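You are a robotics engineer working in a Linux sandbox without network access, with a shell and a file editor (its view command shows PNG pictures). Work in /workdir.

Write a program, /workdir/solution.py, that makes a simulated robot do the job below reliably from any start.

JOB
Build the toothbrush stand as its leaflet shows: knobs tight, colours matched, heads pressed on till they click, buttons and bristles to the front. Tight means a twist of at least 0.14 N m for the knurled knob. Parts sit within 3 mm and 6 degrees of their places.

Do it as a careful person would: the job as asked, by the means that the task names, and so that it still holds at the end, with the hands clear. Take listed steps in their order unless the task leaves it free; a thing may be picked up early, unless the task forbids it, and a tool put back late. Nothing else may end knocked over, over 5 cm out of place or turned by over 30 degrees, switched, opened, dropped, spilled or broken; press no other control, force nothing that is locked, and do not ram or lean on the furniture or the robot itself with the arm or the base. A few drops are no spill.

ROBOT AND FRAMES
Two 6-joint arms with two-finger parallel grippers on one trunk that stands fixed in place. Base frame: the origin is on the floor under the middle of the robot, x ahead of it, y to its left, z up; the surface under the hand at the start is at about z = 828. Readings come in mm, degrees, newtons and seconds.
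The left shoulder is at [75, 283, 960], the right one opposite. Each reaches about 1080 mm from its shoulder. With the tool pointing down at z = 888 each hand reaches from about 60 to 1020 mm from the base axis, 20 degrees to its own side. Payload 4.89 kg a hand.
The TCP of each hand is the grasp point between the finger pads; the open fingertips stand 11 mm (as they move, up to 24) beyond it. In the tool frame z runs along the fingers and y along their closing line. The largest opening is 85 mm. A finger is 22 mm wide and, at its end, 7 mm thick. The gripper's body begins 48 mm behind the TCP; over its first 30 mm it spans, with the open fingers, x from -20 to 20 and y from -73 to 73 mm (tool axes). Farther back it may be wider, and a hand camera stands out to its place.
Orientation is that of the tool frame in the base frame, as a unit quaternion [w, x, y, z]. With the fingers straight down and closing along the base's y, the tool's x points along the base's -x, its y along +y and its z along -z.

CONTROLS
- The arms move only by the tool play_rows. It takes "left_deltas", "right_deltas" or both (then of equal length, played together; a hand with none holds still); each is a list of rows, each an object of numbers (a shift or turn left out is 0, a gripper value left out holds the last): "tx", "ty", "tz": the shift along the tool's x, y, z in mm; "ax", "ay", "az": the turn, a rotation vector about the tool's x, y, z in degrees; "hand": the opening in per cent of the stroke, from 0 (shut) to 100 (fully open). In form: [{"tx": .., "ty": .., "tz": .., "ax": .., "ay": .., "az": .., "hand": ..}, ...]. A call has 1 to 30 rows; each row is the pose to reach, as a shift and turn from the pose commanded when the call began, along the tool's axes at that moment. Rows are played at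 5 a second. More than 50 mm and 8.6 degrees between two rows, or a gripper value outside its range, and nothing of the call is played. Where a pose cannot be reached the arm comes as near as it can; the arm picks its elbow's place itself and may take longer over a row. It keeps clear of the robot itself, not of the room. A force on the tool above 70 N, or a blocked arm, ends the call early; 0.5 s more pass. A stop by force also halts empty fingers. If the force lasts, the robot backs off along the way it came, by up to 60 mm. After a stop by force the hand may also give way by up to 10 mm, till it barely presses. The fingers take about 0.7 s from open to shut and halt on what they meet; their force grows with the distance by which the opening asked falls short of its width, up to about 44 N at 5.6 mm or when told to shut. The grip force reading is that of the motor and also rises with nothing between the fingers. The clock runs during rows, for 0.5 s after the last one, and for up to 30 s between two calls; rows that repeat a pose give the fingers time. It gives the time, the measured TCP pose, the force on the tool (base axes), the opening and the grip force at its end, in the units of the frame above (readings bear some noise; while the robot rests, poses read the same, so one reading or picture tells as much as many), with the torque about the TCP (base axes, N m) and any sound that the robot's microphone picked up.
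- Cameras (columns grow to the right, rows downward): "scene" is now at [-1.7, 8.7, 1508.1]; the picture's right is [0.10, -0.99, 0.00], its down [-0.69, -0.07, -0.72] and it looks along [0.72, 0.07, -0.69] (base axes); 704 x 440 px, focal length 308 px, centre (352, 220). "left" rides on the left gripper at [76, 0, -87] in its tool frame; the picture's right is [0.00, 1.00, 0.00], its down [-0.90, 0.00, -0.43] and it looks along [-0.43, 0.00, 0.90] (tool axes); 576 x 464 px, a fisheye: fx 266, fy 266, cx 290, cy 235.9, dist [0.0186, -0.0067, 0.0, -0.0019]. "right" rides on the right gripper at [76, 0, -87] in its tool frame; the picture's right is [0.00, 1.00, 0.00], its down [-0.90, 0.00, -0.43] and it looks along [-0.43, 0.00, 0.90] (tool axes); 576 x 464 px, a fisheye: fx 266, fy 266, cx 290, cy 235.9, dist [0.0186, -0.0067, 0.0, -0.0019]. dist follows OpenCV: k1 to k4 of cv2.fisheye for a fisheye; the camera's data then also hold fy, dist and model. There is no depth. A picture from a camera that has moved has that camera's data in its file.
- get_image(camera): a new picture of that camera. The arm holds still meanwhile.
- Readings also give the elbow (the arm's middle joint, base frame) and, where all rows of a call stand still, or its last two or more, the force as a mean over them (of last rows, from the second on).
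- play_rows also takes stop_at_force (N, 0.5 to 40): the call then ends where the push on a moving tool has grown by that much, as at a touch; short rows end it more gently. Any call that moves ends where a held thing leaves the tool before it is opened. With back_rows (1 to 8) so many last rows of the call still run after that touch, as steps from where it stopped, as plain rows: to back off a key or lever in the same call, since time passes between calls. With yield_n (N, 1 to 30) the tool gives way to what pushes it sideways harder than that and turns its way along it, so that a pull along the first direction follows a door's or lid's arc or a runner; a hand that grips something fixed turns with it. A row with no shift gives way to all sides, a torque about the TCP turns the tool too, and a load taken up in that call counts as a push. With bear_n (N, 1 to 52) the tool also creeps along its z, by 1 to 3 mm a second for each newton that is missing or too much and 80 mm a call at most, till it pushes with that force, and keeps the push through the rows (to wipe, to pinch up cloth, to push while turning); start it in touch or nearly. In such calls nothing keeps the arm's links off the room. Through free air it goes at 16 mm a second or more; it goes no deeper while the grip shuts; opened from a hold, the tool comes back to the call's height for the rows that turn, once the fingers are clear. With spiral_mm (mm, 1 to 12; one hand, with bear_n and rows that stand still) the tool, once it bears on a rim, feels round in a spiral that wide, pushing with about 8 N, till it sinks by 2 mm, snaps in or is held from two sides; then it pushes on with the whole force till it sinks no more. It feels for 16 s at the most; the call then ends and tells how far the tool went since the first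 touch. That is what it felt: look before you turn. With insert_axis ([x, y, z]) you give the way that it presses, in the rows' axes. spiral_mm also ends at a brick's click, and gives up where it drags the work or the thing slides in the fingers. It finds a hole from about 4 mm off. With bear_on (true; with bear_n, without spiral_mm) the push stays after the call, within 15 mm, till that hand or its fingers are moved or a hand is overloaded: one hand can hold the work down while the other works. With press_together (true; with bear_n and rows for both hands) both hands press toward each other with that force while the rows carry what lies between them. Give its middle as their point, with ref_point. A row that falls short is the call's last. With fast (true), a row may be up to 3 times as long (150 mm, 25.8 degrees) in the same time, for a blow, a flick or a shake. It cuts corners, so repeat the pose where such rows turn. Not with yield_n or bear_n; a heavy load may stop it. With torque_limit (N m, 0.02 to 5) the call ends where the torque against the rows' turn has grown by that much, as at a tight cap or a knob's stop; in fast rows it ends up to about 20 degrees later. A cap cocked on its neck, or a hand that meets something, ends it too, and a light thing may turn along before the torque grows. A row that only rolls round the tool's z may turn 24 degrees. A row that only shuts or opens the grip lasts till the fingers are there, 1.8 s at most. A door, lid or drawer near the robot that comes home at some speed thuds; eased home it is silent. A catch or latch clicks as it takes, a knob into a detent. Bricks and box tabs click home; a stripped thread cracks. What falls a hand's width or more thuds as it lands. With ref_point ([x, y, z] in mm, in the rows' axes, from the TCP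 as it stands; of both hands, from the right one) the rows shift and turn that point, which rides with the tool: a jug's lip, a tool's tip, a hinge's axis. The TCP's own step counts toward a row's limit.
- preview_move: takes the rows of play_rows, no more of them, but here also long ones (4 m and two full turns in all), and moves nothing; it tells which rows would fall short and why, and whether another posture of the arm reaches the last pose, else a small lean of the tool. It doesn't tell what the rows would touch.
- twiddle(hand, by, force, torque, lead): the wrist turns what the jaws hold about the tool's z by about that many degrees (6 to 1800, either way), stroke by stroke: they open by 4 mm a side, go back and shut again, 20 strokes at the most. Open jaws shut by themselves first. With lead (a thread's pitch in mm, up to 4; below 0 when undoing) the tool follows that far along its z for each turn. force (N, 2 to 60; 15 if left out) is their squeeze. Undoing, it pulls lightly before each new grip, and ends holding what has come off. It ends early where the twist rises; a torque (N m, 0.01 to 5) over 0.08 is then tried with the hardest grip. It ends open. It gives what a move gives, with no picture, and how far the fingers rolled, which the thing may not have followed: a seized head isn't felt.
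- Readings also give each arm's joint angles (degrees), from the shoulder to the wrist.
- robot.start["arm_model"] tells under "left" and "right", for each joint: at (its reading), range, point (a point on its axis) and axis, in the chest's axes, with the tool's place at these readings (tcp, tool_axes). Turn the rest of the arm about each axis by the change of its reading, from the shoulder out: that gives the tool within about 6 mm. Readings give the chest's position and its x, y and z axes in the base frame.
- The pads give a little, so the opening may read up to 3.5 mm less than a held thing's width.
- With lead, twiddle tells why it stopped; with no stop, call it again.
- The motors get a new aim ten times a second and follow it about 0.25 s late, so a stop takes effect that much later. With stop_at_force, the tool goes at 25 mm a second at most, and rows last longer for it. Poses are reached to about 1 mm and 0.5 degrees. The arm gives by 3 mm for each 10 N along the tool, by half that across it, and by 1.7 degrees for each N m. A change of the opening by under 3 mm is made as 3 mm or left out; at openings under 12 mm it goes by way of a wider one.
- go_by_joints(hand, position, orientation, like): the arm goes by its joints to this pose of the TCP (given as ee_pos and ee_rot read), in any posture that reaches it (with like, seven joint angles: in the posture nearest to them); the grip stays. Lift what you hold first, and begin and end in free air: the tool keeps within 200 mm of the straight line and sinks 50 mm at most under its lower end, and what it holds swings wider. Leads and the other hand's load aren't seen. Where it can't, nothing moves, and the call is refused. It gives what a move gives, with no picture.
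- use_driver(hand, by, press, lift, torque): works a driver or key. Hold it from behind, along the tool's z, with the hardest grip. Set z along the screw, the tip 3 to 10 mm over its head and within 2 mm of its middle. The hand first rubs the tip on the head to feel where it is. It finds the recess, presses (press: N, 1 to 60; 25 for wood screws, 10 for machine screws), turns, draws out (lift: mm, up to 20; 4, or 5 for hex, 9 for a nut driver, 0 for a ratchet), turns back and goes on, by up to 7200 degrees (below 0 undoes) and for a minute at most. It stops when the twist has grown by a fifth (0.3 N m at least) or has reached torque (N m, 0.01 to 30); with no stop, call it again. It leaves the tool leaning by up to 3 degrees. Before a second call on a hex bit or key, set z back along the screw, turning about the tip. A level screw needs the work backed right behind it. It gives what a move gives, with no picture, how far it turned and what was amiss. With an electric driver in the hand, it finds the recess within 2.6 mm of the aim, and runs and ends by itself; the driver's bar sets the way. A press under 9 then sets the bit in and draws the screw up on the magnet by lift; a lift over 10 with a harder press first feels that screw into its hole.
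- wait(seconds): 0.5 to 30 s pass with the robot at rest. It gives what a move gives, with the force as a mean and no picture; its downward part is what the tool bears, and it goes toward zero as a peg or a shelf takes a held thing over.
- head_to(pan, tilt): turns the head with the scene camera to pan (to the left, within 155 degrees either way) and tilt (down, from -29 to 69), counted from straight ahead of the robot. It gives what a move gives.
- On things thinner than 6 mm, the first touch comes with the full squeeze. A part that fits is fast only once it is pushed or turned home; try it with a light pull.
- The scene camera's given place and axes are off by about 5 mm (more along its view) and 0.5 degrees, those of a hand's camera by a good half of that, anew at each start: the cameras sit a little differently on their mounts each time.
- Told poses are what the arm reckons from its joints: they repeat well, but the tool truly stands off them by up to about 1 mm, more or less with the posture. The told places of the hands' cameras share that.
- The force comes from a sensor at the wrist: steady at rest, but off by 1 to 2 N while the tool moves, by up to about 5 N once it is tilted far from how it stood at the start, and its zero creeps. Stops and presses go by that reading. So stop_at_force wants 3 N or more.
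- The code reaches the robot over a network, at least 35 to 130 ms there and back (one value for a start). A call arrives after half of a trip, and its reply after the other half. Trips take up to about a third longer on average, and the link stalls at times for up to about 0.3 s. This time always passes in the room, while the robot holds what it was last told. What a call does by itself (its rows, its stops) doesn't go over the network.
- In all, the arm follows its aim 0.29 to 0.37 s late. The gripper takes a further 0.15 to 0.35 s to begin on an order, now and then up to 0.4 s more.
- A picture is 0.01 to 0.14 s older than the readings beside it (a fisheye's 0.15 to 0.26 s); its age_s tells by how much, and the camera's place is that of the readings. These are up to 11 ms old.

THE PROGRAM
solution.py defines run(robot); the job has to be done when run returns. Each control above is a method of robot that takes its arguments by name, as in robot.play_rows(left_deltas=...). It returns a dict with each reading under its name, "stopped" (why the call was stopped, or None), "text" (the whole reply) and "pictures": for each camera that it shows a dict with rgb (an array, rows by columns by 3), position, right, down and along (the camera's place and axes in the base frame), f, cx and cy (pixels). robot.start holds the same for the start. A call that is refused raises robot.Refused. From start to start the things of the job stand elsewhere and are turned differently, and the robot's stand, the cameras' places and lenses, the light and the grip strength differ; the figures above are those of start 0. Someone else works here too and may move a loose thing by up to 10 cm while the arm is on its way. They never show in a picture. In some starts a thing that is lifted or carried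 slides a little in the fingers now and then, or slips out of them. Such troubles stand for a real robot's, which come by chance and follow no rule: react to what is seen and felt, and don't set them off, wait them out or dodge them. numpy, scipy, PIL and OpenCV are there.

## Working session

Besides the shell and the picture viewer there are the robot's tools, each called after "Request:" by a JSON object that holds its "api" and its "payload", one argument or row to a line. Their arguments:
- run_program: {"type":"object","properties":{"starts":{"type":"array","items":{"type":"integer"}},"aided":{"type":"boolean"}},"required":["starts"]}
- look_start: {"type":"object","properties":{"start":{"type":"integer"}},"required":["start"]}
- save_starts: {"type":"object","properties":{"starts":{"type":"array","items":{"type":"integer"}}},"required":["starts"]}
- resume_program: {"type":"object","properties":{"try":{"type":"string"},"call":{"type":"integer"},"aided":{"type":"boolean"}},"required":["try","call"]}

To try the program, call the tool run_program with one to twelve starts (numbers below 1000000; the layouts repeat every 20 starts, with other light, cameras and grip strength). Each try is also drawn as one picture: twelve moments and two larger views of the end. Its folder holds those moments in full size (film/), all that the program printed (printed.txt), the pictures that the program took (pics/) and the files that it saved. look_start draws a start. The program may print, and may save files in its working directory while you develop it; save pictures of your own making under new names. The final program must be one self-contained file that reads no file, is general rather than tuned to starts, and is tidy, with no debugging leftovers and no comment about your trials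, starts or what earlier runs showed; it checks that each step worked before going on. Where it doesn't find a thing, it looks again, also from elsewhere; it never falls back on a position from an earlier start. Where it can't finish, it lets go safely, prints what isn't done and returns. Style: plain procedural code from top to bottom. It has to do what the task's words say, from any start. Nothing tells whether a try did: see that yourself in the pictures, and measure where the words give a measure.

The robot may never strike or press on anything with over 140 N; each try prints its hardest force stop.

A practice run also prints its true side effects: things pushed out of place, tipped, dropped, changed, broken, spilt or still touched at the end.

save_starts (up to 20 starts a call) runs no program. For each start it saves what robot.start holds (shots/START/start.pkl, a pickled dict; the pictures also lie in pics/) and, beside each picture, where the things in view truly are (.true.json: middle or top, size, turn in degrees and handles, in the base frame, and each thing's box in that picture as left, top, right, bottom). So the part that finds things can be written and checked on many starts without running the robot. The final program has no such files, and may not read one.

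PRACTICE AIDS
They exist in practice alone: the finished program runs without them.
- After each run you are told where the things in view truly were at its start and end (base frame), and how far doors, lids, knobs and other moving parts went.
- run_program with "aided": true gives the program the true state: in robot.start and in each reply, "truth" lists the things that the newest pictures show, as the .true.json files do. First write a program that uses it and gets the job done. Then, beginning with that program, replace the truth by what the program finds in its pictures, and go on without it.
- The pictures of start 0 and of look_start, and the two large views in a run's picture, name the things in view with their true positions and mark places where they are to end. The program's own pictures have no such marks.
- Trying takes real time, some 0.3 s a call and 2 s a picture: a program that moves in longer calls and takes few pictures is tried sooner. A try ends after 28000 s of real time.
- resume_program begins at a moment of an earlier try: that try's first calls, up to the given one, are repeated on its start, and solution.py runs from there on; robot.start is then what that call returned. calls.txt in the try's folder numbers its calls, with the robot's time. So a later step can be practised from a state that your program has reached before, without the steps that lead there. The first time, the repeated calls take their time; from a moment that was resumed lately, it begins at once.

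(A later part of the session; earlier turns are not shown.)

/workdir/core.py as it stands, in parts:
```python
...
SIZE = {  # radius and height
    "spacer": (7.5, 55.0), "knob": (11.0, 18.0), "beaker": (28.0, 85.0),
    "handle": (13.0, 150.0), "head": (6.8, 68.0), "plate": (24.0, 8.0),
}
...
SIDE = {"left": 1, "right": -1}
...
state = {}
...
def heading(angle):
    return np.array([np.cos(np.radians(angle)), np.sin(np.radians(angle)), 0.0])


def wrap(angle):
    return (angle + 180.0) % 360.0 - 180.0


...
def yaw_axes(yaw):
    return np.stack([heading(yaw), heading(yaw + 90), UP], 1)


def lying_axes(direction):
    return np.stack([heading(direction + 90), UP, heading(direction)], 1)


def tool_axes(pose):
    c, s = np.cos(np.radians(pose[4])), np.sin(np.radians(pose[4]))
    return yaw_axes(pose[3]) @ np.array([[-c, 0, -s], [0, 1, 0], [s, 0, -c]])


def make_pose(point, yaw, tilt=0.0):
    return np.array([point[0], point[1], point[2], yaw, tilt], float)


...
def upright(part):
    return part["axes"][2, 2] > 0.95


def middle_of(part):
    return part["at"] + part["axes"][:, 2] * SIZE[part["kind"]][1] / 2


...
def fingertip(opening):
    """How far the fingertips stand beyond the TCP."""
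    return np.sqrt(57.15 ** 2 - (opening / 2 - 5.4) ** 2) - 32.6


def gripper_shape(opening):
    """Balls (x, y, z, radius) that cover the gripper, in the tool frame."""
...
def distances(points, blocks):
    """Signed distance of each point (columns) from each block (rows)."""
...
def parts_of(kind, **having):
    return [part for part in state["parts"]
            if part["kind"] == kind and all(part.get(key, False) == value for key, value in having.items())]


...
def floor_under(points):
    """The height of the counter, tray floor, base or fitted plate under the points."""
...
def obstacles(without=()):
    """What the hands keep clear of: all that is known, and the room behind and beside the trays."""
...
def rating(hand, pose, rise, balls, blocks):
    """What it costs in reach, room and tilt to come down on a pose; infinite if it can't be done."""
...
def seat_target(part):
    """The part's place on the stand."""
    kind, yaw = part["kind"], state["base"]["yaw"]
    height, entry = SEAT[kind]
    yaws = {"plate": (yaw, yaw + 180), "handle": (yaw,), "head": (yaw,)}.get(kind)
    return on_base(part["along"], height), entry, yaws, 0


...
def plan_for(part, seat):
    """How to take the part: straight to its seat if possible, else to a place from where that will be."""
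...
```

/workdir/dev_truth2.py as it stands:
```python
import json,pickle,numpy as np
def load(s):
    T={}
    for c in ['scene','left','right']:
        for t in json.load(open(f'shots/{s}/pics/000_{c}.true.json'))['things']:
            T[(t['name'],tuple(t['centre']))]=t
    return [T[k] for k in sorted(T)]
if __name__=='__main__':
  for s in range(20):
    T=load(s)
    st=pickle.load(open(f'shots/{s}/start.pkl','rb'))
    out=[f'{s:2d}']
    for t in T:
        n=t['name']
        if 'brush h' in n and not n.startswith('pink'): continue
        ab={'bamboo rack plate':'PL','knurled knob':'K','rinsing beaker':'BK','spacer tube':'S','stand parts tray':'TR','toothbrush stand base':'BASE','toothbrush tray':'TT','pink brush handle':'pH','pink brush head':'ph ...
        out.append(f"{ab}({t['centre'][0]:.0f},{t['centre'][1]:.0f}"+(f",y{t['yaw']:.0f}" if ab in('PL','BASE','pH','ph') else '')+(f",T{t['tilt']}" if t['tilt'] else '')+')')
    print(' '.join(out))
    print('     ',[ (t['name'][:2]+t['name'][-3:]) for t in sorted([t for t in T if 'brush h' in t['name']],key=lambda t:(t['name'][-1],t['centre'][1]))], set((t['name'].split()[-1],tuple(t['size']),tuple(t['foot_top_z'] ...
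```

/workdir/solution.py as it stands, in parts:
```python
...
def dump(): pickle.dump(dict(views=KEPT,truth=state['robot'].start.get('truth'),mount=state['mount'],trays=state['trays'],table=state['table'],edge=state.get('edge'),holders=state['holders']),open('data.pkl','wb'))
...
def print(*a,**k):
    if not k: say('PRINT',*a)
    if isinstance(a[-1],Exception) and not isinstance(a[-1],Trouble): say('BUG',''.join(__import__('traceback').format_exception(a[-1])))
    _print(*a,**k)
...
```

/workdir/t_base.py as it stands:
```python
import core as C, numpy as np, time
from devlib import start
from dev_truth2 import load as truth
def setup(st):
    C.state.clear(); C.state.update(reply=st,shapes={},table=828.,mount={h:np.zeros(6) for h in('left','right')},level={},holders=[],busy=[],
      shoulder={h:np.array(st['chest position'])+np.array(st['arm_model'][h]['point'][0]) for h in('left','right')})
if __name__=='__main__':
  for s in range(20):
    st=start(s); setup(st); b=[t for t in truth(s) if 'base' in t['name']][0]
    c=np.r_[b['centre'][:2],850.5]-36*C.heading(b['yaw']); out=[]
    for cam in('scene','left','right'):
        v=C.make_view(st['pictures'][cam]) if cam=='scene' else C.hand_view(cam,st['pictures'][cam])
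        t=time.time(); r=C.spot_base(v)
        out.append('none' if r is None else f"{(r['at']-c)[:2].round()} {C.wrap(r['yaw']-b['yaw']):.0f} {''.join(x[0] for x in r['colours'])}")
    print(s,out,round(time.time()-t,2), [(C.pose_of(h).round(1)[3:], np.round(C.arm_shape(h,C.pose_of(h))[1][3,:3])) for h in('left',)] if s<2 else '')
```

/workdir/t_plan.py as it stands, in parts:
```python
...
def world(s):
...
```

```bash
cd /workdir; cat src/c_move.py; cat t_rand.py; cat mkdrop3.py; cat src/z_res.py
```

```text
# ---------------------------------------------------------------- moving

def call(name, **arguments):
    try:
        state["reply"] = getattr(state["robot"], name)(**arguments)
    except state["robot"].Refused as refusal:
        raise Trouble("the robot refused: %s" % refusal)
    if re.search("heard:.*(snap|click)", state["reply"]["text"]):
        state["clicked"] = True
    return state["reply"]


def measured(hand):
    """The TCP's place and the tool's axes, as last read."""
    reply = state["reply"]
    w, x, y, z = reply[hand + "_ee_rot"]
    return np.array(reply[hand + "_ee_pos"], float), Rotation.from_quat([x, y, z, w]).as_matrix()


def pose_of(hand):
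    place, axes = measured(hand)
    joints = state["reply"][hand + "_joint angles"]
    rough = (joints[6] - joints[0]) * SIDE[hand]
    yaw = rough + wrap(np.degrees(np.arctan2(-axes[0, 1], axes[1, 1])) - rough)
    return make_pose(place, yaw, np.degrees(np.arctan2(-axes[:, 2] @ heading(yaw), -axes[2, 2])))


def opening_of(hand):
    return float(np.clip(state["reply"][hand + "_opening"], 0, STROKE))


def force_on(hand):
    return np.array(state["reply"][hand + "_contact_force"], float)


def make_row(shift, turn=(0, 0, 0)):
    return dict(zip(("tx", "ty", "tz", "ax", "ay", "az"), map(float, np.r_[shift, turn])))


def play(hand, rows, **options):
    return call("play_rows", **{hand + "_deltas": rows}, **options)


def play_poses(hand, poses, opening=None, **options):
    """Plays the poses as rows; returns why the arm was stopped, or None."""
    for first in range(0, len(poses), 30):
        place, axes = measured(hand)
        rows = [make_row(axes.T @ (pose[:3] - place),
                         Rotation.from_matrix(axes.T @ tool_axes(pose)).as_rotvec(degrees=True))
                for pose in poses[first:first + 30]]
        if opening is not None:
            rows[0]["hand"] = 100 * opening / STROKE
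        if play(hand, rows, **options)["stopped"]:
            return state["reply"]["stopped"]
    return None


def spaced(waypoints, step, turn=8.0):
    """Poses along the waypoints, at most a step or a turn apart."""
    waypoints = np.array(waypoints)
    legs = np.diff(waypoints, axis=0)
    lengths = np.maximum(np.linalg.norm(legs[:, :3], axis=1) / step, np.linalg.norm(legs[:, 3:], axis=1) / turn)
    poses = []
    for start, leg, length in zip(waypoints, legs, lengths):
        count = int(np.ceil(length))
        poses += [start + leg * k / count for k in range(1, count + 1)]
    return poses or [waypoints[-1]]


def glide(hand, waypoints, opening=None, step=35.0, **options):
    """Moves through the waypoints and comes to rest."""
    start = pose_of(hand)
    poses = [start] + spaced([start] + list(waypoints), step)
    if len(poses) > 3:
        poses[1:-1] = [0.7 * poses[0] + 0.3 * poses[1]] + poses[1:-1] + [0.3 * poses[-2] + 0.7 * poses[-1]]
    stopped = play_poses(hand, poses[1:] + poses[-1:], opening, **options)
    if stopped:
        raise Trouble("the %s hand was stopped: %s" % (hand, stopped))


def shift(hand, by, step=5.0, **options):
    """Shifts the tool in a straight line; returns why it was stopped, or None."""
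    by = measured(hand)[1].T @ np.asarray(by, float)
    count = int(np.clip(np.ceil(np.linalg.norm(by) / step), 1, 29))
    rows = [make_row(by * k / count) for k in range(1, count + 1)]
    return play(hand, rows + rows[-1:], **options)["stopped"]


def set_opening(hand, opening):
    """Opens or shuts the fingers; returns the opening reached."""
    play(hand, [{"hand": 100 * opening / STROKE}] * 2)
    return opening_of(hand)


def carried(hand):
    """Balls that cover what the hand holds."""
    loads = [load_shape(part, SAG.get(part["kind"], 0)) for part in state["parts"] if part.get("held") == hand]
    return np.concatenate([np.zeros((0, 4))] + loads)


def within_reach(hand, pose, spare=15.0):
    """The pose, drawn in towards the shoulder as far as the arm's reach asks."""
    pose = pose.copy()
    inward = state["shoulder"][hand][:2] - pose[:2]
    for _ in range(30):
        if arm_shape(hand, pose)[0] >= spare:
            break
        pose[:2] += 10 * inward / np.linalg.norm(inward)
    return pose


def low_ways(hand, start, goal, balls, blocks):
    """Ways on which a load stays low and over flat ground, so that a fall does little harm; the best comes first."""
    blocks = np.r_[blocks, [block((state["edge"] + BARE_DEPTH + 100, 0, state["table"]), (100, 900, 60))]]
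    tracks, ways = [[goal]], []
    for lane in (start[0], goal[0], *(state["edge"] + np.arange(50, 236, 30))):
        tracks.append([np.r_[lane, start[1:]], np.r_[lane, goal[1:]], goal])
    for track in tracks:
        poses = np.array([start] + spaced([start] + track, CARRY_STEP))
        poses[:, 2] = lowest = min(start[2], goal[2])
        poses[[0, -1], 2] = start[2], goal[2]
        for pose in poses[1:-1]:
            while pose[2] < lowest + 220:
                lacking = 22 - clearance(hand, pose, balls, blocks)[1]
                if lacking <= 0:
                    break
                pose[2] += max(6, lacking)
        heights = np.minimum(np.maximum.accumulate(poses[:, 2]), np.maximum.accumulate(poses[::-1, 2])[::-1])
        poses[:, 2] = maximum_filter1d(heights, 3)
        uneven = room_at(poses[:, :3] * (1, 1, 0) + UP * state["table"], blocks) < 18
        risk = poses[:, 2] - lowest + 30 + 2 * np.maximum(state["edge"] + 80 - poses[:, 0], 0) + 100 * uneven
        ways.append((risk.sum(), list(poses) + [goal]))
    return [way for _, way in sorted(ways, key=lambda way: way[0])]


def travel(hand, goal, opening=None):
    """Goes to the goal by a way that keeps arm, gripper and load clear of everything known."""
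    start, blocks = pose_of(hand), obstacles()
    load = carried(hand)
    balls = np.r_[gripper_shape(opening_of(hand)), load]
    if opening is not None and abs(opening - opening_of(hand)) > 3:
        balls = np.r_[balls, gripper_shape(opening)]
    ends = [clearance(hand, pose, balls, blocks) for pose in (start, goal)]
    if ends[1][0] < -12:
        raise Trouble("the %s hand cannot reach there" % hand)
    least_spare = min(0.0, ends[0][0], ends[1][0]) - 1
    ways, detours = low_ways(hand, start, goal, balls, blocks) if len(load) else [[goal]], []
    margin, step = (16.0, CARRY_STEP) if len(load) else (25.0, 45.0)
    for height in max(start[2], goal[2]) + np.array([0, 25, 50, 80, 120, 160, 220]):
        above = [within_reach(hand, raised(pose, height - pose[2]), 3) for pose in (start, goal)]
        middle = (above[0] + above[1]) / 2
        middle[:2] += 0.2 * (state["shoulder"][hand][:2] * (1, 0) - middle[:2])
        ways.append(above + [goal])
        (detours if len(load) else ways).append([above[0], middle, above[1], goal])  # it may leave the counter
        detours.append([above[0], *(np.array(above) * (1, 1, 1, 1, 0)), above[1], goal])  # it turns untilted
    best = (-np.inf, None)
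    for way in ways + detours:
        worst = np.inf
        for pose in spaced([start] + way, 16, 8):
            spare, gap = clearance(hand, pose, balls, blocks)
            wanted = min([margin] + [end[1] + 0.15 * np.linalg.norm(pose[:3] - at[:3])
                                     for end, at in zip(ends, (start, goal))])
            worst = min(worst, gap - wanted, -100 if spare < least_spare else np.inf)
            if worst <= best[0]:
                break
        if worst > best[0]:
            best = (worst, way)
        if best[0] > -1:
            break
    if best[0] < -18:
        raise Trouble("no clear way for the %s hand" % hand)
    glide(hand, best[1], opening, step)
"""Kinematic mock on randomly changed layouts: how often planning or travel gives up."""
import sys,os,numpy as np,copy,time
from scipy.spatial.transform import Rotation as R
from devlib import start
import t_plan, core as S
LOG=[]
class Robot:
    class Refused(Exception): pass
    def __init__(s,st): s.start=st; s.r=dict(st); s.yaw={'left':0.,'right':0.}; s.minx=9e9; s.maxz=0
    def out(s,stopped=None,text=''): s.r.update(stopped=stopped,text=text,time=s.r['time']+1); return dict(s.r)
    def play_rows(s,**k):
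        h='left' if 'left_deltas' in k else 'right'; p,A=S.measured(h)
        for row in k[h+'_deltas']:
            v=np.array([row.get(c,0) for c in('tx','ty','tz','ax','ay','az')])
            B=A@R.from_rotvec(v[3:],degrees=True).as_matrix(); s.yaw[h]+=S.wrap(np.degrees(np.arctan2(-B[0,1],B[1,1]))-s.yaw[h])
            if 'hand' in row:
                o=row['hand']*.85; part=CUR[0]
                s.r[h+'_opening']=S.GRASP[part['kind']][2]-.4 if o<20.5 and (o==0 or part['kind']=='knob') else o
            if any(q.get('held')==h for q in S.state['parts']): s.minx=min(s.minx,(p+A@v[:3])[0]-S.state['trays']['left']['at'][0])
        x,y,z,w=R.from_matrix(B).as_quat(); s.r[h+'_ee_pos']=p+A@v[:3]; s.r[h+'_ee_rot']=[w,x,y,z]
        s.r[h+'_joint angles']=[0]*6+[s.yaw[h]*(1 if h=='left' else -1)]
        return s.out(None,'heard: snap')
    def twiddle(s,**k): return s.out(None,'rose to the torque asked for')
    def wait(s,**k): return s.out()
CUR=[None]; _install=S.install
def install(p,a): CUR[0]=p; _install(p,a)
S.install=install; S.look=lambda h:None; S.fit_outline=lambda v,o,at,ax,*a:(at,ax,.8,80); S.spot_plate=lambda *a:[]; S.spot_base=lambda *a:None
def fu(v,p,*a,**k): return True
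S.find_upright=fu
def search(p): p['lost']=p['fallen']=False; return True
S.search=search; S.work_loose=lambda p:None
FR=[]
def ly(v,p):
    place,A=S.measured(S.state['working']); cam=place+A@(76,0,-87); off=cam-p['at']-85*S.UP; by=S.state['base']['yaw']
    FR.append((round(S.wrap(S.bearing(off)-by+90)),round(np.degrees(np.arcsin(off[2]/np.linalg.norm(off)))),round(np.linalg.norm(off))))
    if TURN and not p.get('devturned'): p['devturned']=1; return by+np.random.uniform(-180,180)
    return by
S.label_yaw=ly; TURN=os.environ.get('TURN')
S.print=lambda *a:LOG.append(' '.join(x if isinstance(x,str) else repr(x) for x in a))
_cg=S.choose_grip
def cg(p,t):
    t0=time.time(); r=_cg(p,t)
    if r and p.get('cramped'): LOG.append(f"cramped {p['kind']} {np.round(r[1][3:])}")
    if r and len(t)>1: LOG.append(f"rest {p['kind']}")
    if time.time()-t0>4: LOG.append(f"slow {time.time()-t0:.0f}")
    return r
S.choose_grip=cg
def make(n):
    rng=np.random.default_rng(n); s=n%20; t_plan.world(s); W=copy.deepcopy({k:S.state[k] for k in('base','parts','trays','holders','edge')})
    tr=W['trays']['left']; tr['room']=rng.choice([136,138,148,160,180])+5; A=S.yaw_axes(tr['yaw']); info=[]
    if n>=20:
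        for kind,lo,hi in (('beaker',(30,-68),(98,0)),('spacer',(-125,-92),(60,20))):
            for p in [p for p in W['parts'] if p['kind']==kind]:
                while True:
                    q=rng.uniform(lo,hi)
                    if kind=='spacer' and rng.random()<.6: q[0]=rng.uniform(-122,-95)
                    at=tr['at']+A@np.r_[q,4]
                    if all(np.linalg.norm((at-o['at'])[:2])>S.SIZE[kind][0]+S.SIZE[o['kind']][0]+6 for o in W['parts'] if o is not p and o['kind']!='plate'): break
                p['at']=at; info.append(np.round(q).astype(int).tolist())
    return s,W,info
def one(n):
    s,W,info=make(n); LOG.clear(); FR.clear()
    def survey():
        S.state.update(edge=W['edge'],base=W['base'],trays=W['trays'],holders=W['holders']); S.use('left'); pool=list(W['parts'])
        for p in S.state['parts']:
            q=[q for q in pool if q['kind']==p['kind'] and q.get('colour')==p.get('colour')][0]; pool=[x for x in pool if x is not q]; p.update(q); p['axes']=R.from_rotvec(np.random.normal(0,.002,3)).as_matrix()@p['axes']; p['at']=p['at']+np.random.normal(0,.3,3)
    S.survey=survey; r=Robot(start(s)); S.run(r)
    out=[]
    for l in LOG:
        if l not in out and l!='The stand is built.': out.append(l[:70])
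    return f"{n} room {W['trays']['left']['room']} {info} minx {r.minx:.0f} {out} {[f[:2] for f in FR if f[:2]!=(0,45)]}"
if __name__=='__main__':
    import multiprocessing as M
    with M.Pool(os.cpu_count()) as P:
        for l in P.imap(one,(range(int(sys.argv[1]),int(sys.argv[2])) if len(sys.argv)==3 else map(int,sys.argv[1:]))): print(l,flush=True)
"""mkdrop.py 'layout:kindN@frac,...' ... : dev build that opens the fingers in mid-carry, to practise the recovery."""
import sys,subprocess,numpy as np,t_plan,core
table={}
for a in sys.argv[1:]:
    s,spec=a.split(':'); t_plan.world(int(s)%20); b=core.state['base']
    table[(round(b['at'][0]),round(b['at'][1]),round(b['yaw']))]={d.split('@')[0]:float(d.split('@')[1]) for d in spec.split(',') if d}
open('src/z_drop.py','w').write('''
DROPS=%r
SEEN={}
_glide=glide
def glide(hand,waypoints,opening=None,step=35.,**o):
    held=[p for p in state['parts'] if p.get('held')==hand]
    if held and 'hover' in [f.function for f in _insp.stack(0)[1:4]] and not held[0].get('devseen'):
        p=held[0]; p['devseen']=True; SEEN[p['kind']]=SEEN.get(p['kind'],0)+1; b=state['base']
        drops=DROPS[min(DROPS,key=lambda k:np.linalg.norm(np.subtract(k,(*b['at'][:2],b['yaw']))))]
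        frac=drops.get(p['kind']+str(SEEN[p['kind']]))
        if frac is not None:
            start=pose_of(hand); poses=spaced([start]+list(waypoints),step); k=min(int(frac*len(poses)) if frac<1 else int(frac)-2,27); poses=(poses+poses[-1:]*3)[:k+3]
            place,axes=measured(hand)
            rows=[make_row(axes.T@(q[:3]-place),Rotation.from_matrix(axes.T@tool_axes(q)).as_rotvec(degrees=True)) for q in poses]
            rows[k]['hand']=min(100,(GRASP[p['kind']][2]+9)/.85); play(hand,rows); set_opening(hand,0)
            q=state['robot'].get_image(camera=hand)
            say('DROPPED',name_of(p),status(hand),[(t['centre'],t['yaw'],t['tilt']) for t in q.get('truth',[]) if p['kind'] in t['name'] and p.get('colour','') in t['name']])
            raise Trouble('dev drop')
    _glide(hand,waypoints,opening,step,**o)
_fbr=face_by_row
def face_by_row(parts):
    _fbr(parts); b=state['base']; drops=DROPS[min(DROPS,key=lambda k:np.linalg.norm(np.subtract(k,(*b['at'][:2],b['yaw']))))]
    for p in parts:
        if p['kind']=='handle' and 'axes' in p: p['axes']=yaw_axes(drops.get(p['colour'],0))@p['axes']
def build():
    survey()
    rods = sorted(RODS, key=lambda along: -on_base(along)[1])
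    for kind, places in (("spacer", rods), ("plate", [0.0])):
        for along, part in zip(places, sorted(parts_of(kind), key=awkwardness)): install(part, along)
_call2=call
def call(name,**k):
    return {'text':'torque asked'} if name=='twiddle' else _call2(name,**k)
'''%table)
subprocess.run('./build.sh dev.txt z_drop.py && sed -i "s/turned + sweep < 5.3 \* 360/turned < 300/" solution.py',shell=True)
def tt(h):
    look(h); T={t['name']:t for t in state['LT']}
    return ' '.join(f"{a[:3]}{a[-4:]}:{r1(t['centre'])},{t['yaw']}/{t['tilt']}" for a,t in T.items() if any(w in a for w in('handle','head','base')) and 'tray' not in a)
def build():
    D=pickle.load(open('/workdir/runs/040_start230/data.pkl','rb')); k=D['views'][-1]
    state.update(mount=D['mount'],trays=D['trays'],table=D['table'],base=k['base'],parts=k['parts'],working=k['hand'],edge=D['edge'],holders=D['holders'])
    parts_of('beaker')[0].update(done=True)
    check_handles()
    say(tt(state['working']))
```

```bash
cd /workdir; cat > t_corner.py <<'EOF'
import core as C, numpy as np, sys, time, pickle
from t_plan import world
from multiprocessing import Pool
def make(a):
    s,kind,lying,seed=a
    rng=np.random.default_rng(seed); world(s)
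    order=['spacer','plate','knob','handle','head']
    al={'spacer':list(C.RODS),'plate':[0.],'knob':list(C.RODS),'handle':list(C.DISCS),'head':list(C.DISCS)}
    def seat(p):
        p['along']=al[p['kind']].pop(); p['at']=C.seat_target(p)[0]; p['axes']=C.yaw_axes(C.state['base']['yaw']); p['placed']=p['done']=True
    for k in order[:order.index(kind)]:
        for p in C.parts_of(k): seat(p)
    P=C.parts_of(kind); n=rng.integers(len(P))
    for p in P[:n]: seat(p)
    p=P[n]; p['along']=al[kind].pop(); r,L=C.SIZE[kind]; r=8 if kind=='spacer' else r
    tr=C.state['trays']['right' if kind in C.HOLDERS else 'left']; ax=C.yaw_axes(tr['yaw']); b=C.obstacles([p]); st=b[b[:,2]+b[:,14]>834]
    def free(m,d):
        pts=m+C.UP*r+np.outer(np.linspace(-L/2+3,L/2-3,15)*bool(lying),C.heading(d))
        return C.distances(pts,st).min()>r-0.2*bool(lying)
    while True:
        loc=np.array([rng.uniform(-126,126),rng.uniform(-96,96),4.]); m=tr['at']+ax@loc; d=rng.uniform(0,360)
        if free(m,d): break
    if lying==2:
        while free(m+C.heading(d+90)*.5,d): m=m+C.heading(d+90)*.5
    if lying: p.update(at=m+C.UP*r-C.heading(d)*L/2,axes=C.lying_axes(d),fallen=True)
    else: p.update(at=m,axes=np.eye(3))
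    return p,((m-tr['at'])@ax)[:2].round().tolist(),round(C.wrap(d-tr['yaw'])%180)
def job(a):
    p,loc,d=make(a); t=time.time()
    try: plan=C.plan_for(p,C.seat_target(p)); res='NONE' if plan is None else 'cramped' if p['cramped'] else 'ok'
    except C.Trouble: res='NONE'
    return res,loc,d,a,round(time.time()-t,1)
if __name__=='__main__':
    import collections
    N=int(sys.argv[1]); bad=[]
    for kind,lying in (('knob',0),('knob',2),('spacer',2),('head',1),('handle',1)):
        with Pool(2) as P: R=P.map(job,[(i%20,kind,lying,i) for i in range(N if lying else 200)])
        print(kind,lying,collections.Counter(r[0] for r in R),'max t',max(r[4] for r in R),flush=True)
        bad+=[r[3] for r in R if r[0]=='NONE']
        pickle.dump(bad,open('bad.pkl','wb'))
EOF
time python t_corner.py 60
```

```text
knob 0 Counter({'ok': 180, 'cramped': 11, 'NONE': 9}) max t 3.4
knob 2 Counter({'ok': 30, 'NONE': 24, 'cramped': 6}) max t 3.2
spacer 2 Counter({'ok': 41, 'NONE': 17, 'cramped': 2}) max t 4.1
head 1 Counter({'ok': 38, 'NONE': 17, 'cramped': 5}) max t 3.4
handle 1 Counter({'ok': 37, 'NONE': 13, 'cramped': 10}) max t 4.4
real	3m49.724s
user	7m3.327s
sys	0m6.588s
```

```bash
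cd /workdir; cat > t_pinch.py <<'EOF'
import core as C, numpy as np, sys, time, pickle, itertools, collections
from core import *
from t_corner import make
from multiprocessing import Pool
def pinches(part):
    (radius, length), middle, axis = SIZE[part["kind"]], middle_of(part), part["axes"][:, 2]
    alongs = (0, -0.3, 0.3) if length > 30 and not upright(part) else (0,)
    for yaw, tilt, along, aside, depth in itertools.product(
            range(-90, 91, 10), (0, -20, 20, -38,38), alongs, (0, -6, 6, -10, 10), (radius - 3, 1.5)):
        cosine = abs(heading(yaw + 90) @ axis)
        sine = np.sqrt(1 - cosine ** 2)
        width = min(length * cosine + 2 * radius * sine + 1000 * abs(along), (22 * cosine + 2 * radius) / (sine + 1e-6))
        if width < 76 and (cosine < 0.55 or cosine > 0.98 or length < 30):
            pose = make_pose(middle + along * length * axis + aside * heading(yaw), yaw, tilt)
            pose[2] = max(pose[2] - depth, floor_under(middle) + 2 + 11 * abs(np.sin(np.radians(tilt))))
            pose[:3] -= fingertip(width) * tool_axes(pose)[:, 2]
            yield abs(tilt) / 20 + abs(aside) / 4 + abs(along) + (depth < 2) + 4 * cosine * sine, pose, width + 7, (yaw,tilt,along,aside,depth,round(cosine,2))
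def job(a):
    p,loc,d=make(a); t=time.time(); blocks=obstacles([p]); best=(-99,)
    for cost,pose,opening,info in sorted(pinches(p),key=lambda o:o[0]):
        for hand in SIDE:
            if rating(hand,pose,40,gripper_shape(opening),blocks)<np.inf: return a,loc,d,'ok',info,round(time.time()-t,1)
    return a,loc,d,'NONE',None,round(time.time()-t,1)
if __name__=='__main__':
    bad=pickle.load(open('bad.pkl','rb'))
    with Pool(2) as P: R=P.map(job,bad)
    for r in R: print(r)
    print(collections.Counter((r[0][1],r[0][2],r[3]) for r in R))
EOF
time python t_pinch.py
```

```text
((19, 'knob', 0, 79), [-108.0, 81.0], 99, 'NONE', None, 1.3)
((18, 'knob', 0, 98), [89.0, -82.0], 20, 'NONE', None, 1.8)
((19, 'knob', 0, 119), [-92.0, 73.0], 157, 'NONE', None, 1.3)
((9, 'knob', 0, 129), [-36.0, 80.0], 13, 'ok', (0, 0, 0, 0, 8.0, np.float64(0.0)), 0.2)
((16, 'knob', 0, 136), [-108.0, -74.0], 46, 'ok', (-60, 38, 0, 0, 8.0, np.float64(0.0)), 0.3)
((3, 'knob', 0, 143), [52.0, 73.0], 45, 'ok', (-60, -38, 0, -6, 8.0, np.float64(0.0)), 0.7)
((14, 'knob', 0, 154), [103.0, -81.0], 101, 'ok', (30, 0, 0, 10, 8.0, np.float64(0.0)), 0.7)
((16, 'knob', 0, 176), [-89.0, 83.0], 45, 'NONE', None, 1.4)
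((18, 'knob', 0, 198), [81.0, -79.0], 120, 'NONE', None, 1.9)
((0, 'knob', 2, 0), [-52.0, 47.0], 71, 'ok', (80, 0, 0, 0, 8.0, np.float64(0.97)), 0.2)
((1, 'knob', 2, 1), [71.0, -8.0], 26, 'ok', (30, 20, 0, 0, 8.0, np.float64(1.0)), 0.2)
((2, 'knob', 2, 2), [-51.0, 60.0], 121, 'ok', (-90, 0, 0, 0, 8.0, np.float64(0.84)), 0.2)
((7, 'knob', 2, 7), [93.0, -19.0], 174, 'ok', (0, 20, 0, 0, 8.0, np.float64(0.99)), 0.2)
((9, 'knob', 2, 9), [-55.0, 27.0], 10, 'ok', (20, 0, 0, 0, 8.0, np.float64(0.98)), 0.2)
((12, 'knob', 2, 12), [24.0, 82.0], 155, 'ok', (-20, 0, 0, -6, 8.0, np.float64(0.99)), 0.2)
((13, 'knob', 2, 13), [80.0, -1.0], 57, 'ok', (30, 20, 0, 0, 8.0, np.float64(0.89)), 0.3)
((17, 'knob', 2, 17), [20.0, -50.0], 73, 'ok', (60, 20, 0, 0, 8.0, np.float64(1.0)), 0.2)
((18, 'knob', 2, 18), [-47.0, -81.0], 139, 'ok', (-10, 0, 0, 0, 8.0, np.float64(0.81)), 0.2)
((0, 'knob', 2, 20), [55.0, -59.0], 102, 'ok', (-70, -20, 0, 0, 8.0, np.float64(0.98)), 0.2)
((1, 'knob', 2, 21), [-14.0, 17.0], 119, 'ok', (-50, 0, 0, 0, 8.0, np.float64(0.99)), 0.2)
((2, 'knob', 2, 22), [44.0, 81.0], 143, 'ok', (-30, -38, 0, -6, 8.0, np.float64(1.0)), 0.5)
((3, 'knob', 2, 23), [24.0, -80.0], 127, 'ok', (10, 0, 0, 0, 8.0, np.float64(0.51)), 0.2)
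((4, 'knob', 2, 24), [-50.0, 76.0], 47, 'ok', (50, 0, 0, -10, 1.5, np.float64(1.0)), 0.5)
((5, 'knob', 2, 25), [34.0, -18.0], 7, 'ok', (10, 20, 0, 0, 8.0, np.float64(1.0)), 0.2)
((8, 'knob', 2, 28), [87.0, 50.0], 97, 'ok', (-80, 0, 0, 6, 8.0, np.float64(1.0)), 0.2)
((10, 'knob', 2, 30), [49.0, -34.0], 123, 'ok', (-70, -20, 0, 0, 8.0, np.float64(0.97)), 0.2)
((14, 'knob', 2, 34), [-33.0, 81.0], 49, 'ok', (10, -20, 0, 0, 8.0, np.float64(0.8)), 0.3)
((15, 'knob', 2, 35), [89.0, 68.0], 60, 'NONE', None, 1.7)
((17, 'knob', 2, 37), [-110.0, -61.0], 138, 'ok', (70, -20, 0, 0, 8.0, np.float64(0.52)), 0.3)
((1, 'knob', 2, 41), [111.0, 43.0], 131, 'ok', (-70, 0, 0, -6, 8.0, np.float64(0.91)), 0.4)
((2, 'knob', 2, 42), [-10.0, 83.0], 159, 'ok', (-10, 0, 0, -6, 8.0, np.float64(0.99)), 0.3)
((16, 'knob', 2, 56), [24.0, -40.0], 130, 'ok', (-70, -20, 0, 0, 8.0, np.float64(0.95)), 0.3)
((18, 'knob', 2, 58), [-114.0, -16.0], 77, 'ok', (-90, 38, 0, 0, 8.0, np.float64(0.95)), 0.4)
((0, 'spacer', 2, 0), [95.0, 1.0], 22, 'NONE', None, 2.2)
((1, 'spacer', 2, 1), [73.0, -11.0], 26, 'ok', (30, 20, 0, 0, 4.5, np.float64(1.0)), 0.2)
((3, 'spacer', 2, 3), [-72.0, 16.0], 13, 'ok', (20, 0, 0, 0, 4.5, np.float64(1.0)), 0.2)
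((9, 'spacer', 2, 9), [-55.0, 30.0], 10, 'ok', (0, -20, 0, 0, 4.5, np.float64(0.99)), 0.3)
((14, 'spacer', 2, 14), [33.0, 31.0], 6, 'ok', (0, 0, 0, -10, 4.5, np.float64(1.0)), 0.4)
((18, 'spacer', 2, 18), [36.0, -70.0], 140, 'ok', (70, 20, -0.3, 10, 4.5, np.float64(0.42)), 1.5)
((0, 'spacer', 2, 20), [36.0, 30.0], 167, 'ok', (-10, 0, 0, -10, 4.5, np.float64(0.99)), 0.5)
((7, 'spacer', 2, 27), [-45.0, -76.0], 29, 'ok', (20, 0, 0, 10, 4.5, np.float64(0.99)), 0.4)
((13, 'spacer', 2, 33), [20.0, 35.0], 2, 'ok', (0, 0, 0, -10, 4.5, np.float64(1.0)), 0.4)
((19, 'spacer', 2, 39), [13.0, -81.0], 16, 'ok', (20, 0, 0, 10, 4.5, np.float64(1.0)), 0.4)
((0, 'spacer', 2, 40), [-40.0, 27.0], 177, 'ok', (0, -20, 0, 0, 4.5, np.float64(0.99)), 0.2)
((5, 'spacer', 2, 45), [-52.0, -84.0], 171, 'ok', (0, -20, 0, 10, 4.5, np.float64(0.99)), 0.7)
((6, 'spacer', 2, 46), [70.0, 28.0], 179, 'ok', (0, 0, 0, -6, 4.5, np.float64(1.0)), 0.3)
((8, 'spacer', 2, 48), [35.0, 25.0], 155, 'ok', (40, 0, 0.3, -10, 1.5, np.float64(0.5)), 2.0)
((14, 'spacer', 2, 54), [-116.0, -54.0], 85, 'NONE', None, 1.8)
((16, 'spacer', 2, 56), [25.0, -39.0], 130, 'ok', (-60, -20, 0, 0, 4.5, np.float64(0.99)), 0.2)
((18, 'spacer', 2, 58), [-7.0, -41.0], 77, 'ok', (70, 0, 0, 0, 4.5, np.float64(1.0)), 0.2)
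((9, 'head', 1, 9), [27.0, -4.0], 14, 'ok', (20, 0, 0, 0, 3.8, np.float64(1.0)), 0.2)
((13, 'head', 1, 13), [4.0, -74.0], 27, 'ok', (-60, 0, 0.3, 0, 3.8, np.float64(0.12)), 0.3)
((16, 'head', 1, 16), [41.0, -65.0], 52, 'ok', (-70, 0, -0.3, 0, 3.8, np.float64(0.53)), 0.3)
((17, 'head', 1, 17), [-85.0, 11.0], 37, 'ok', (-50, 0, 0.3, 0, 3.8, np.float64(0.04)), 0.2)
((2, 'head', 1, 22), [75.0, 13.0], 125, 'ok', (30, 0, 0.3, 0, 3.8, np.float64(0.05)), 0.2)
((3, 'head', 1, 23), [-21.0, -29.0], 117, 'ok', (-70, 0, 0, 0, 3.8, np.float64(1.0)), 0.2)
((4, 'head', 1, 24), [54.0, -25.0], 108, 'ok', (20, 0, 0.3, 0, 3.8, np.float64(0.01)), 0.2)
((5, 'head', 1, 25), [72.0, -73.0], 171, 'ok', (-10, 0, 0, 0, 3.8, np.float64(1.0)), 0.3)
((6, 'head', 1, 26), [-67.0, -83.0], 169, 'ok', (-10, 0, 0, 6, 3.8, np.float64(1.0)), 0.3)
((7, 'head', 1, 27), [-47.0, -73.0], 25, 'ok', (-60, 0, 0, 6, 3.8, np.float64(0.06)), 0.3)
((10, 'head', 1, 30), [-98.0, -19.0], 128, 'ok', (30, 20, 0, 0, 3.8, np.float64(0.05)), 0.3)
((13, 'head', 1, 33), [17.0, 78.0], 6, 'NONE', None, 2.2)
((14, 'head', 1, 34), [43.0, 24.0], 13, 'ok', (10, -20, 0, -10, 3.8, np.float64(1.0)), 0.9)
((0, 'head', 1, 40), [-41.0, 20.0], 171, 'ok', (0, -20, 0, 0, 3.8, np.float64(0.99)), 0.3)
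((9, 'head', 1, 49), [23.0, -21.0], 134, 'ok', (40, 0, -0.3, 0, 3.8, np.float64(0.08)), 0.2)
((14, 'head', 1, 54), [-4.0, -44.0], 40, 'ok', (40, 0, 0, 0, 3.8, np.float64(1.0)), 0.2)
((18, 'head', 1, 58), [87.0, -69.0], 23, 'ok', (-40, 0, 0, 0, 3.8, np.float64(0.5)), 0.3)
((1, 'handle', 1, 1), [-15.0, -16.0], 166, 'NONE', None, 2.3)
((4, 'handle', 1, 4), [4.0, -79.0], 177, 'NONE', None, 2.1)
((11, 'handle', 1, 11), [-28.0, -0.0], 13, 'NONE', None, 2.5)
((12, 'handle', 1, 12), [0.0, -10.0], 157, 'ok', (90, 0, 0, 0, 10.0, np.float64(0.39)), 0.3)
((19, 'handle', 1, 19), [40.0, 82.0], 0, 'ok', (-60, -20, 0, 10, 1.5, np.float64(0.54)), 2.1)
((4, 'handle', 1, 24), [6.0, -68.0], 179, 'ok', (-80, 0, 0, 0, 1.5, np.float64(0.16)), 0.3)
((9, 'handle', 1, 29), [2.0, 4.0], 4, 'ok', (-90, 0, 0, 0, 10.0, np.float64(0.1)), 0.2)
((10, 'handle', 1, 30), [-27.0, -4.0], 11, 'ok', (80, -20, 0, -10, 10.0, np.float64(0.28)), 1.5)
((15, 'handle', 1, 35), [16.0, -72.0], 1, 'ok', (-70, 20, -0.3, 10, 1.5, np.float64(0.32)), 2.7)
((6, 'handle', 1, 46), [-31.0, -77.0], 180, 'NONE', None, 2.9)
((7, 'handle', 1, 47), [13.0, -74.0], 1, 'NONE', None, 3.0)
((13, 'handle', 1, 53), [-22.0, -77.0], 1, 'NONE', None, 3.0)
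((14, 'handle', 1, 54), [13.0, -4.0], 10, 'ok', (-80, 0, 0.3, 0, 10.0, np.float64(0.01)), 0.2)
Counter({('knob', 2, 'ok'): 23, ('head', 1, 'ok'): 16, ('spacer', 2, 'ok'): 15, ('handle', 1, 'ok'): 7, ('handle', 1, 'NONE'): 6, ('knob', 0, 'NONE'): 5, ('knob', 0, 'ok'): 4, ('spacer', 2, 'NONE'): 2, ('knob', 2, 'NONE'): 1, ('head', 1, 'NONE'): 1})
real	0m33.614s
user	1m0.438s
sys	0m0.192s
```

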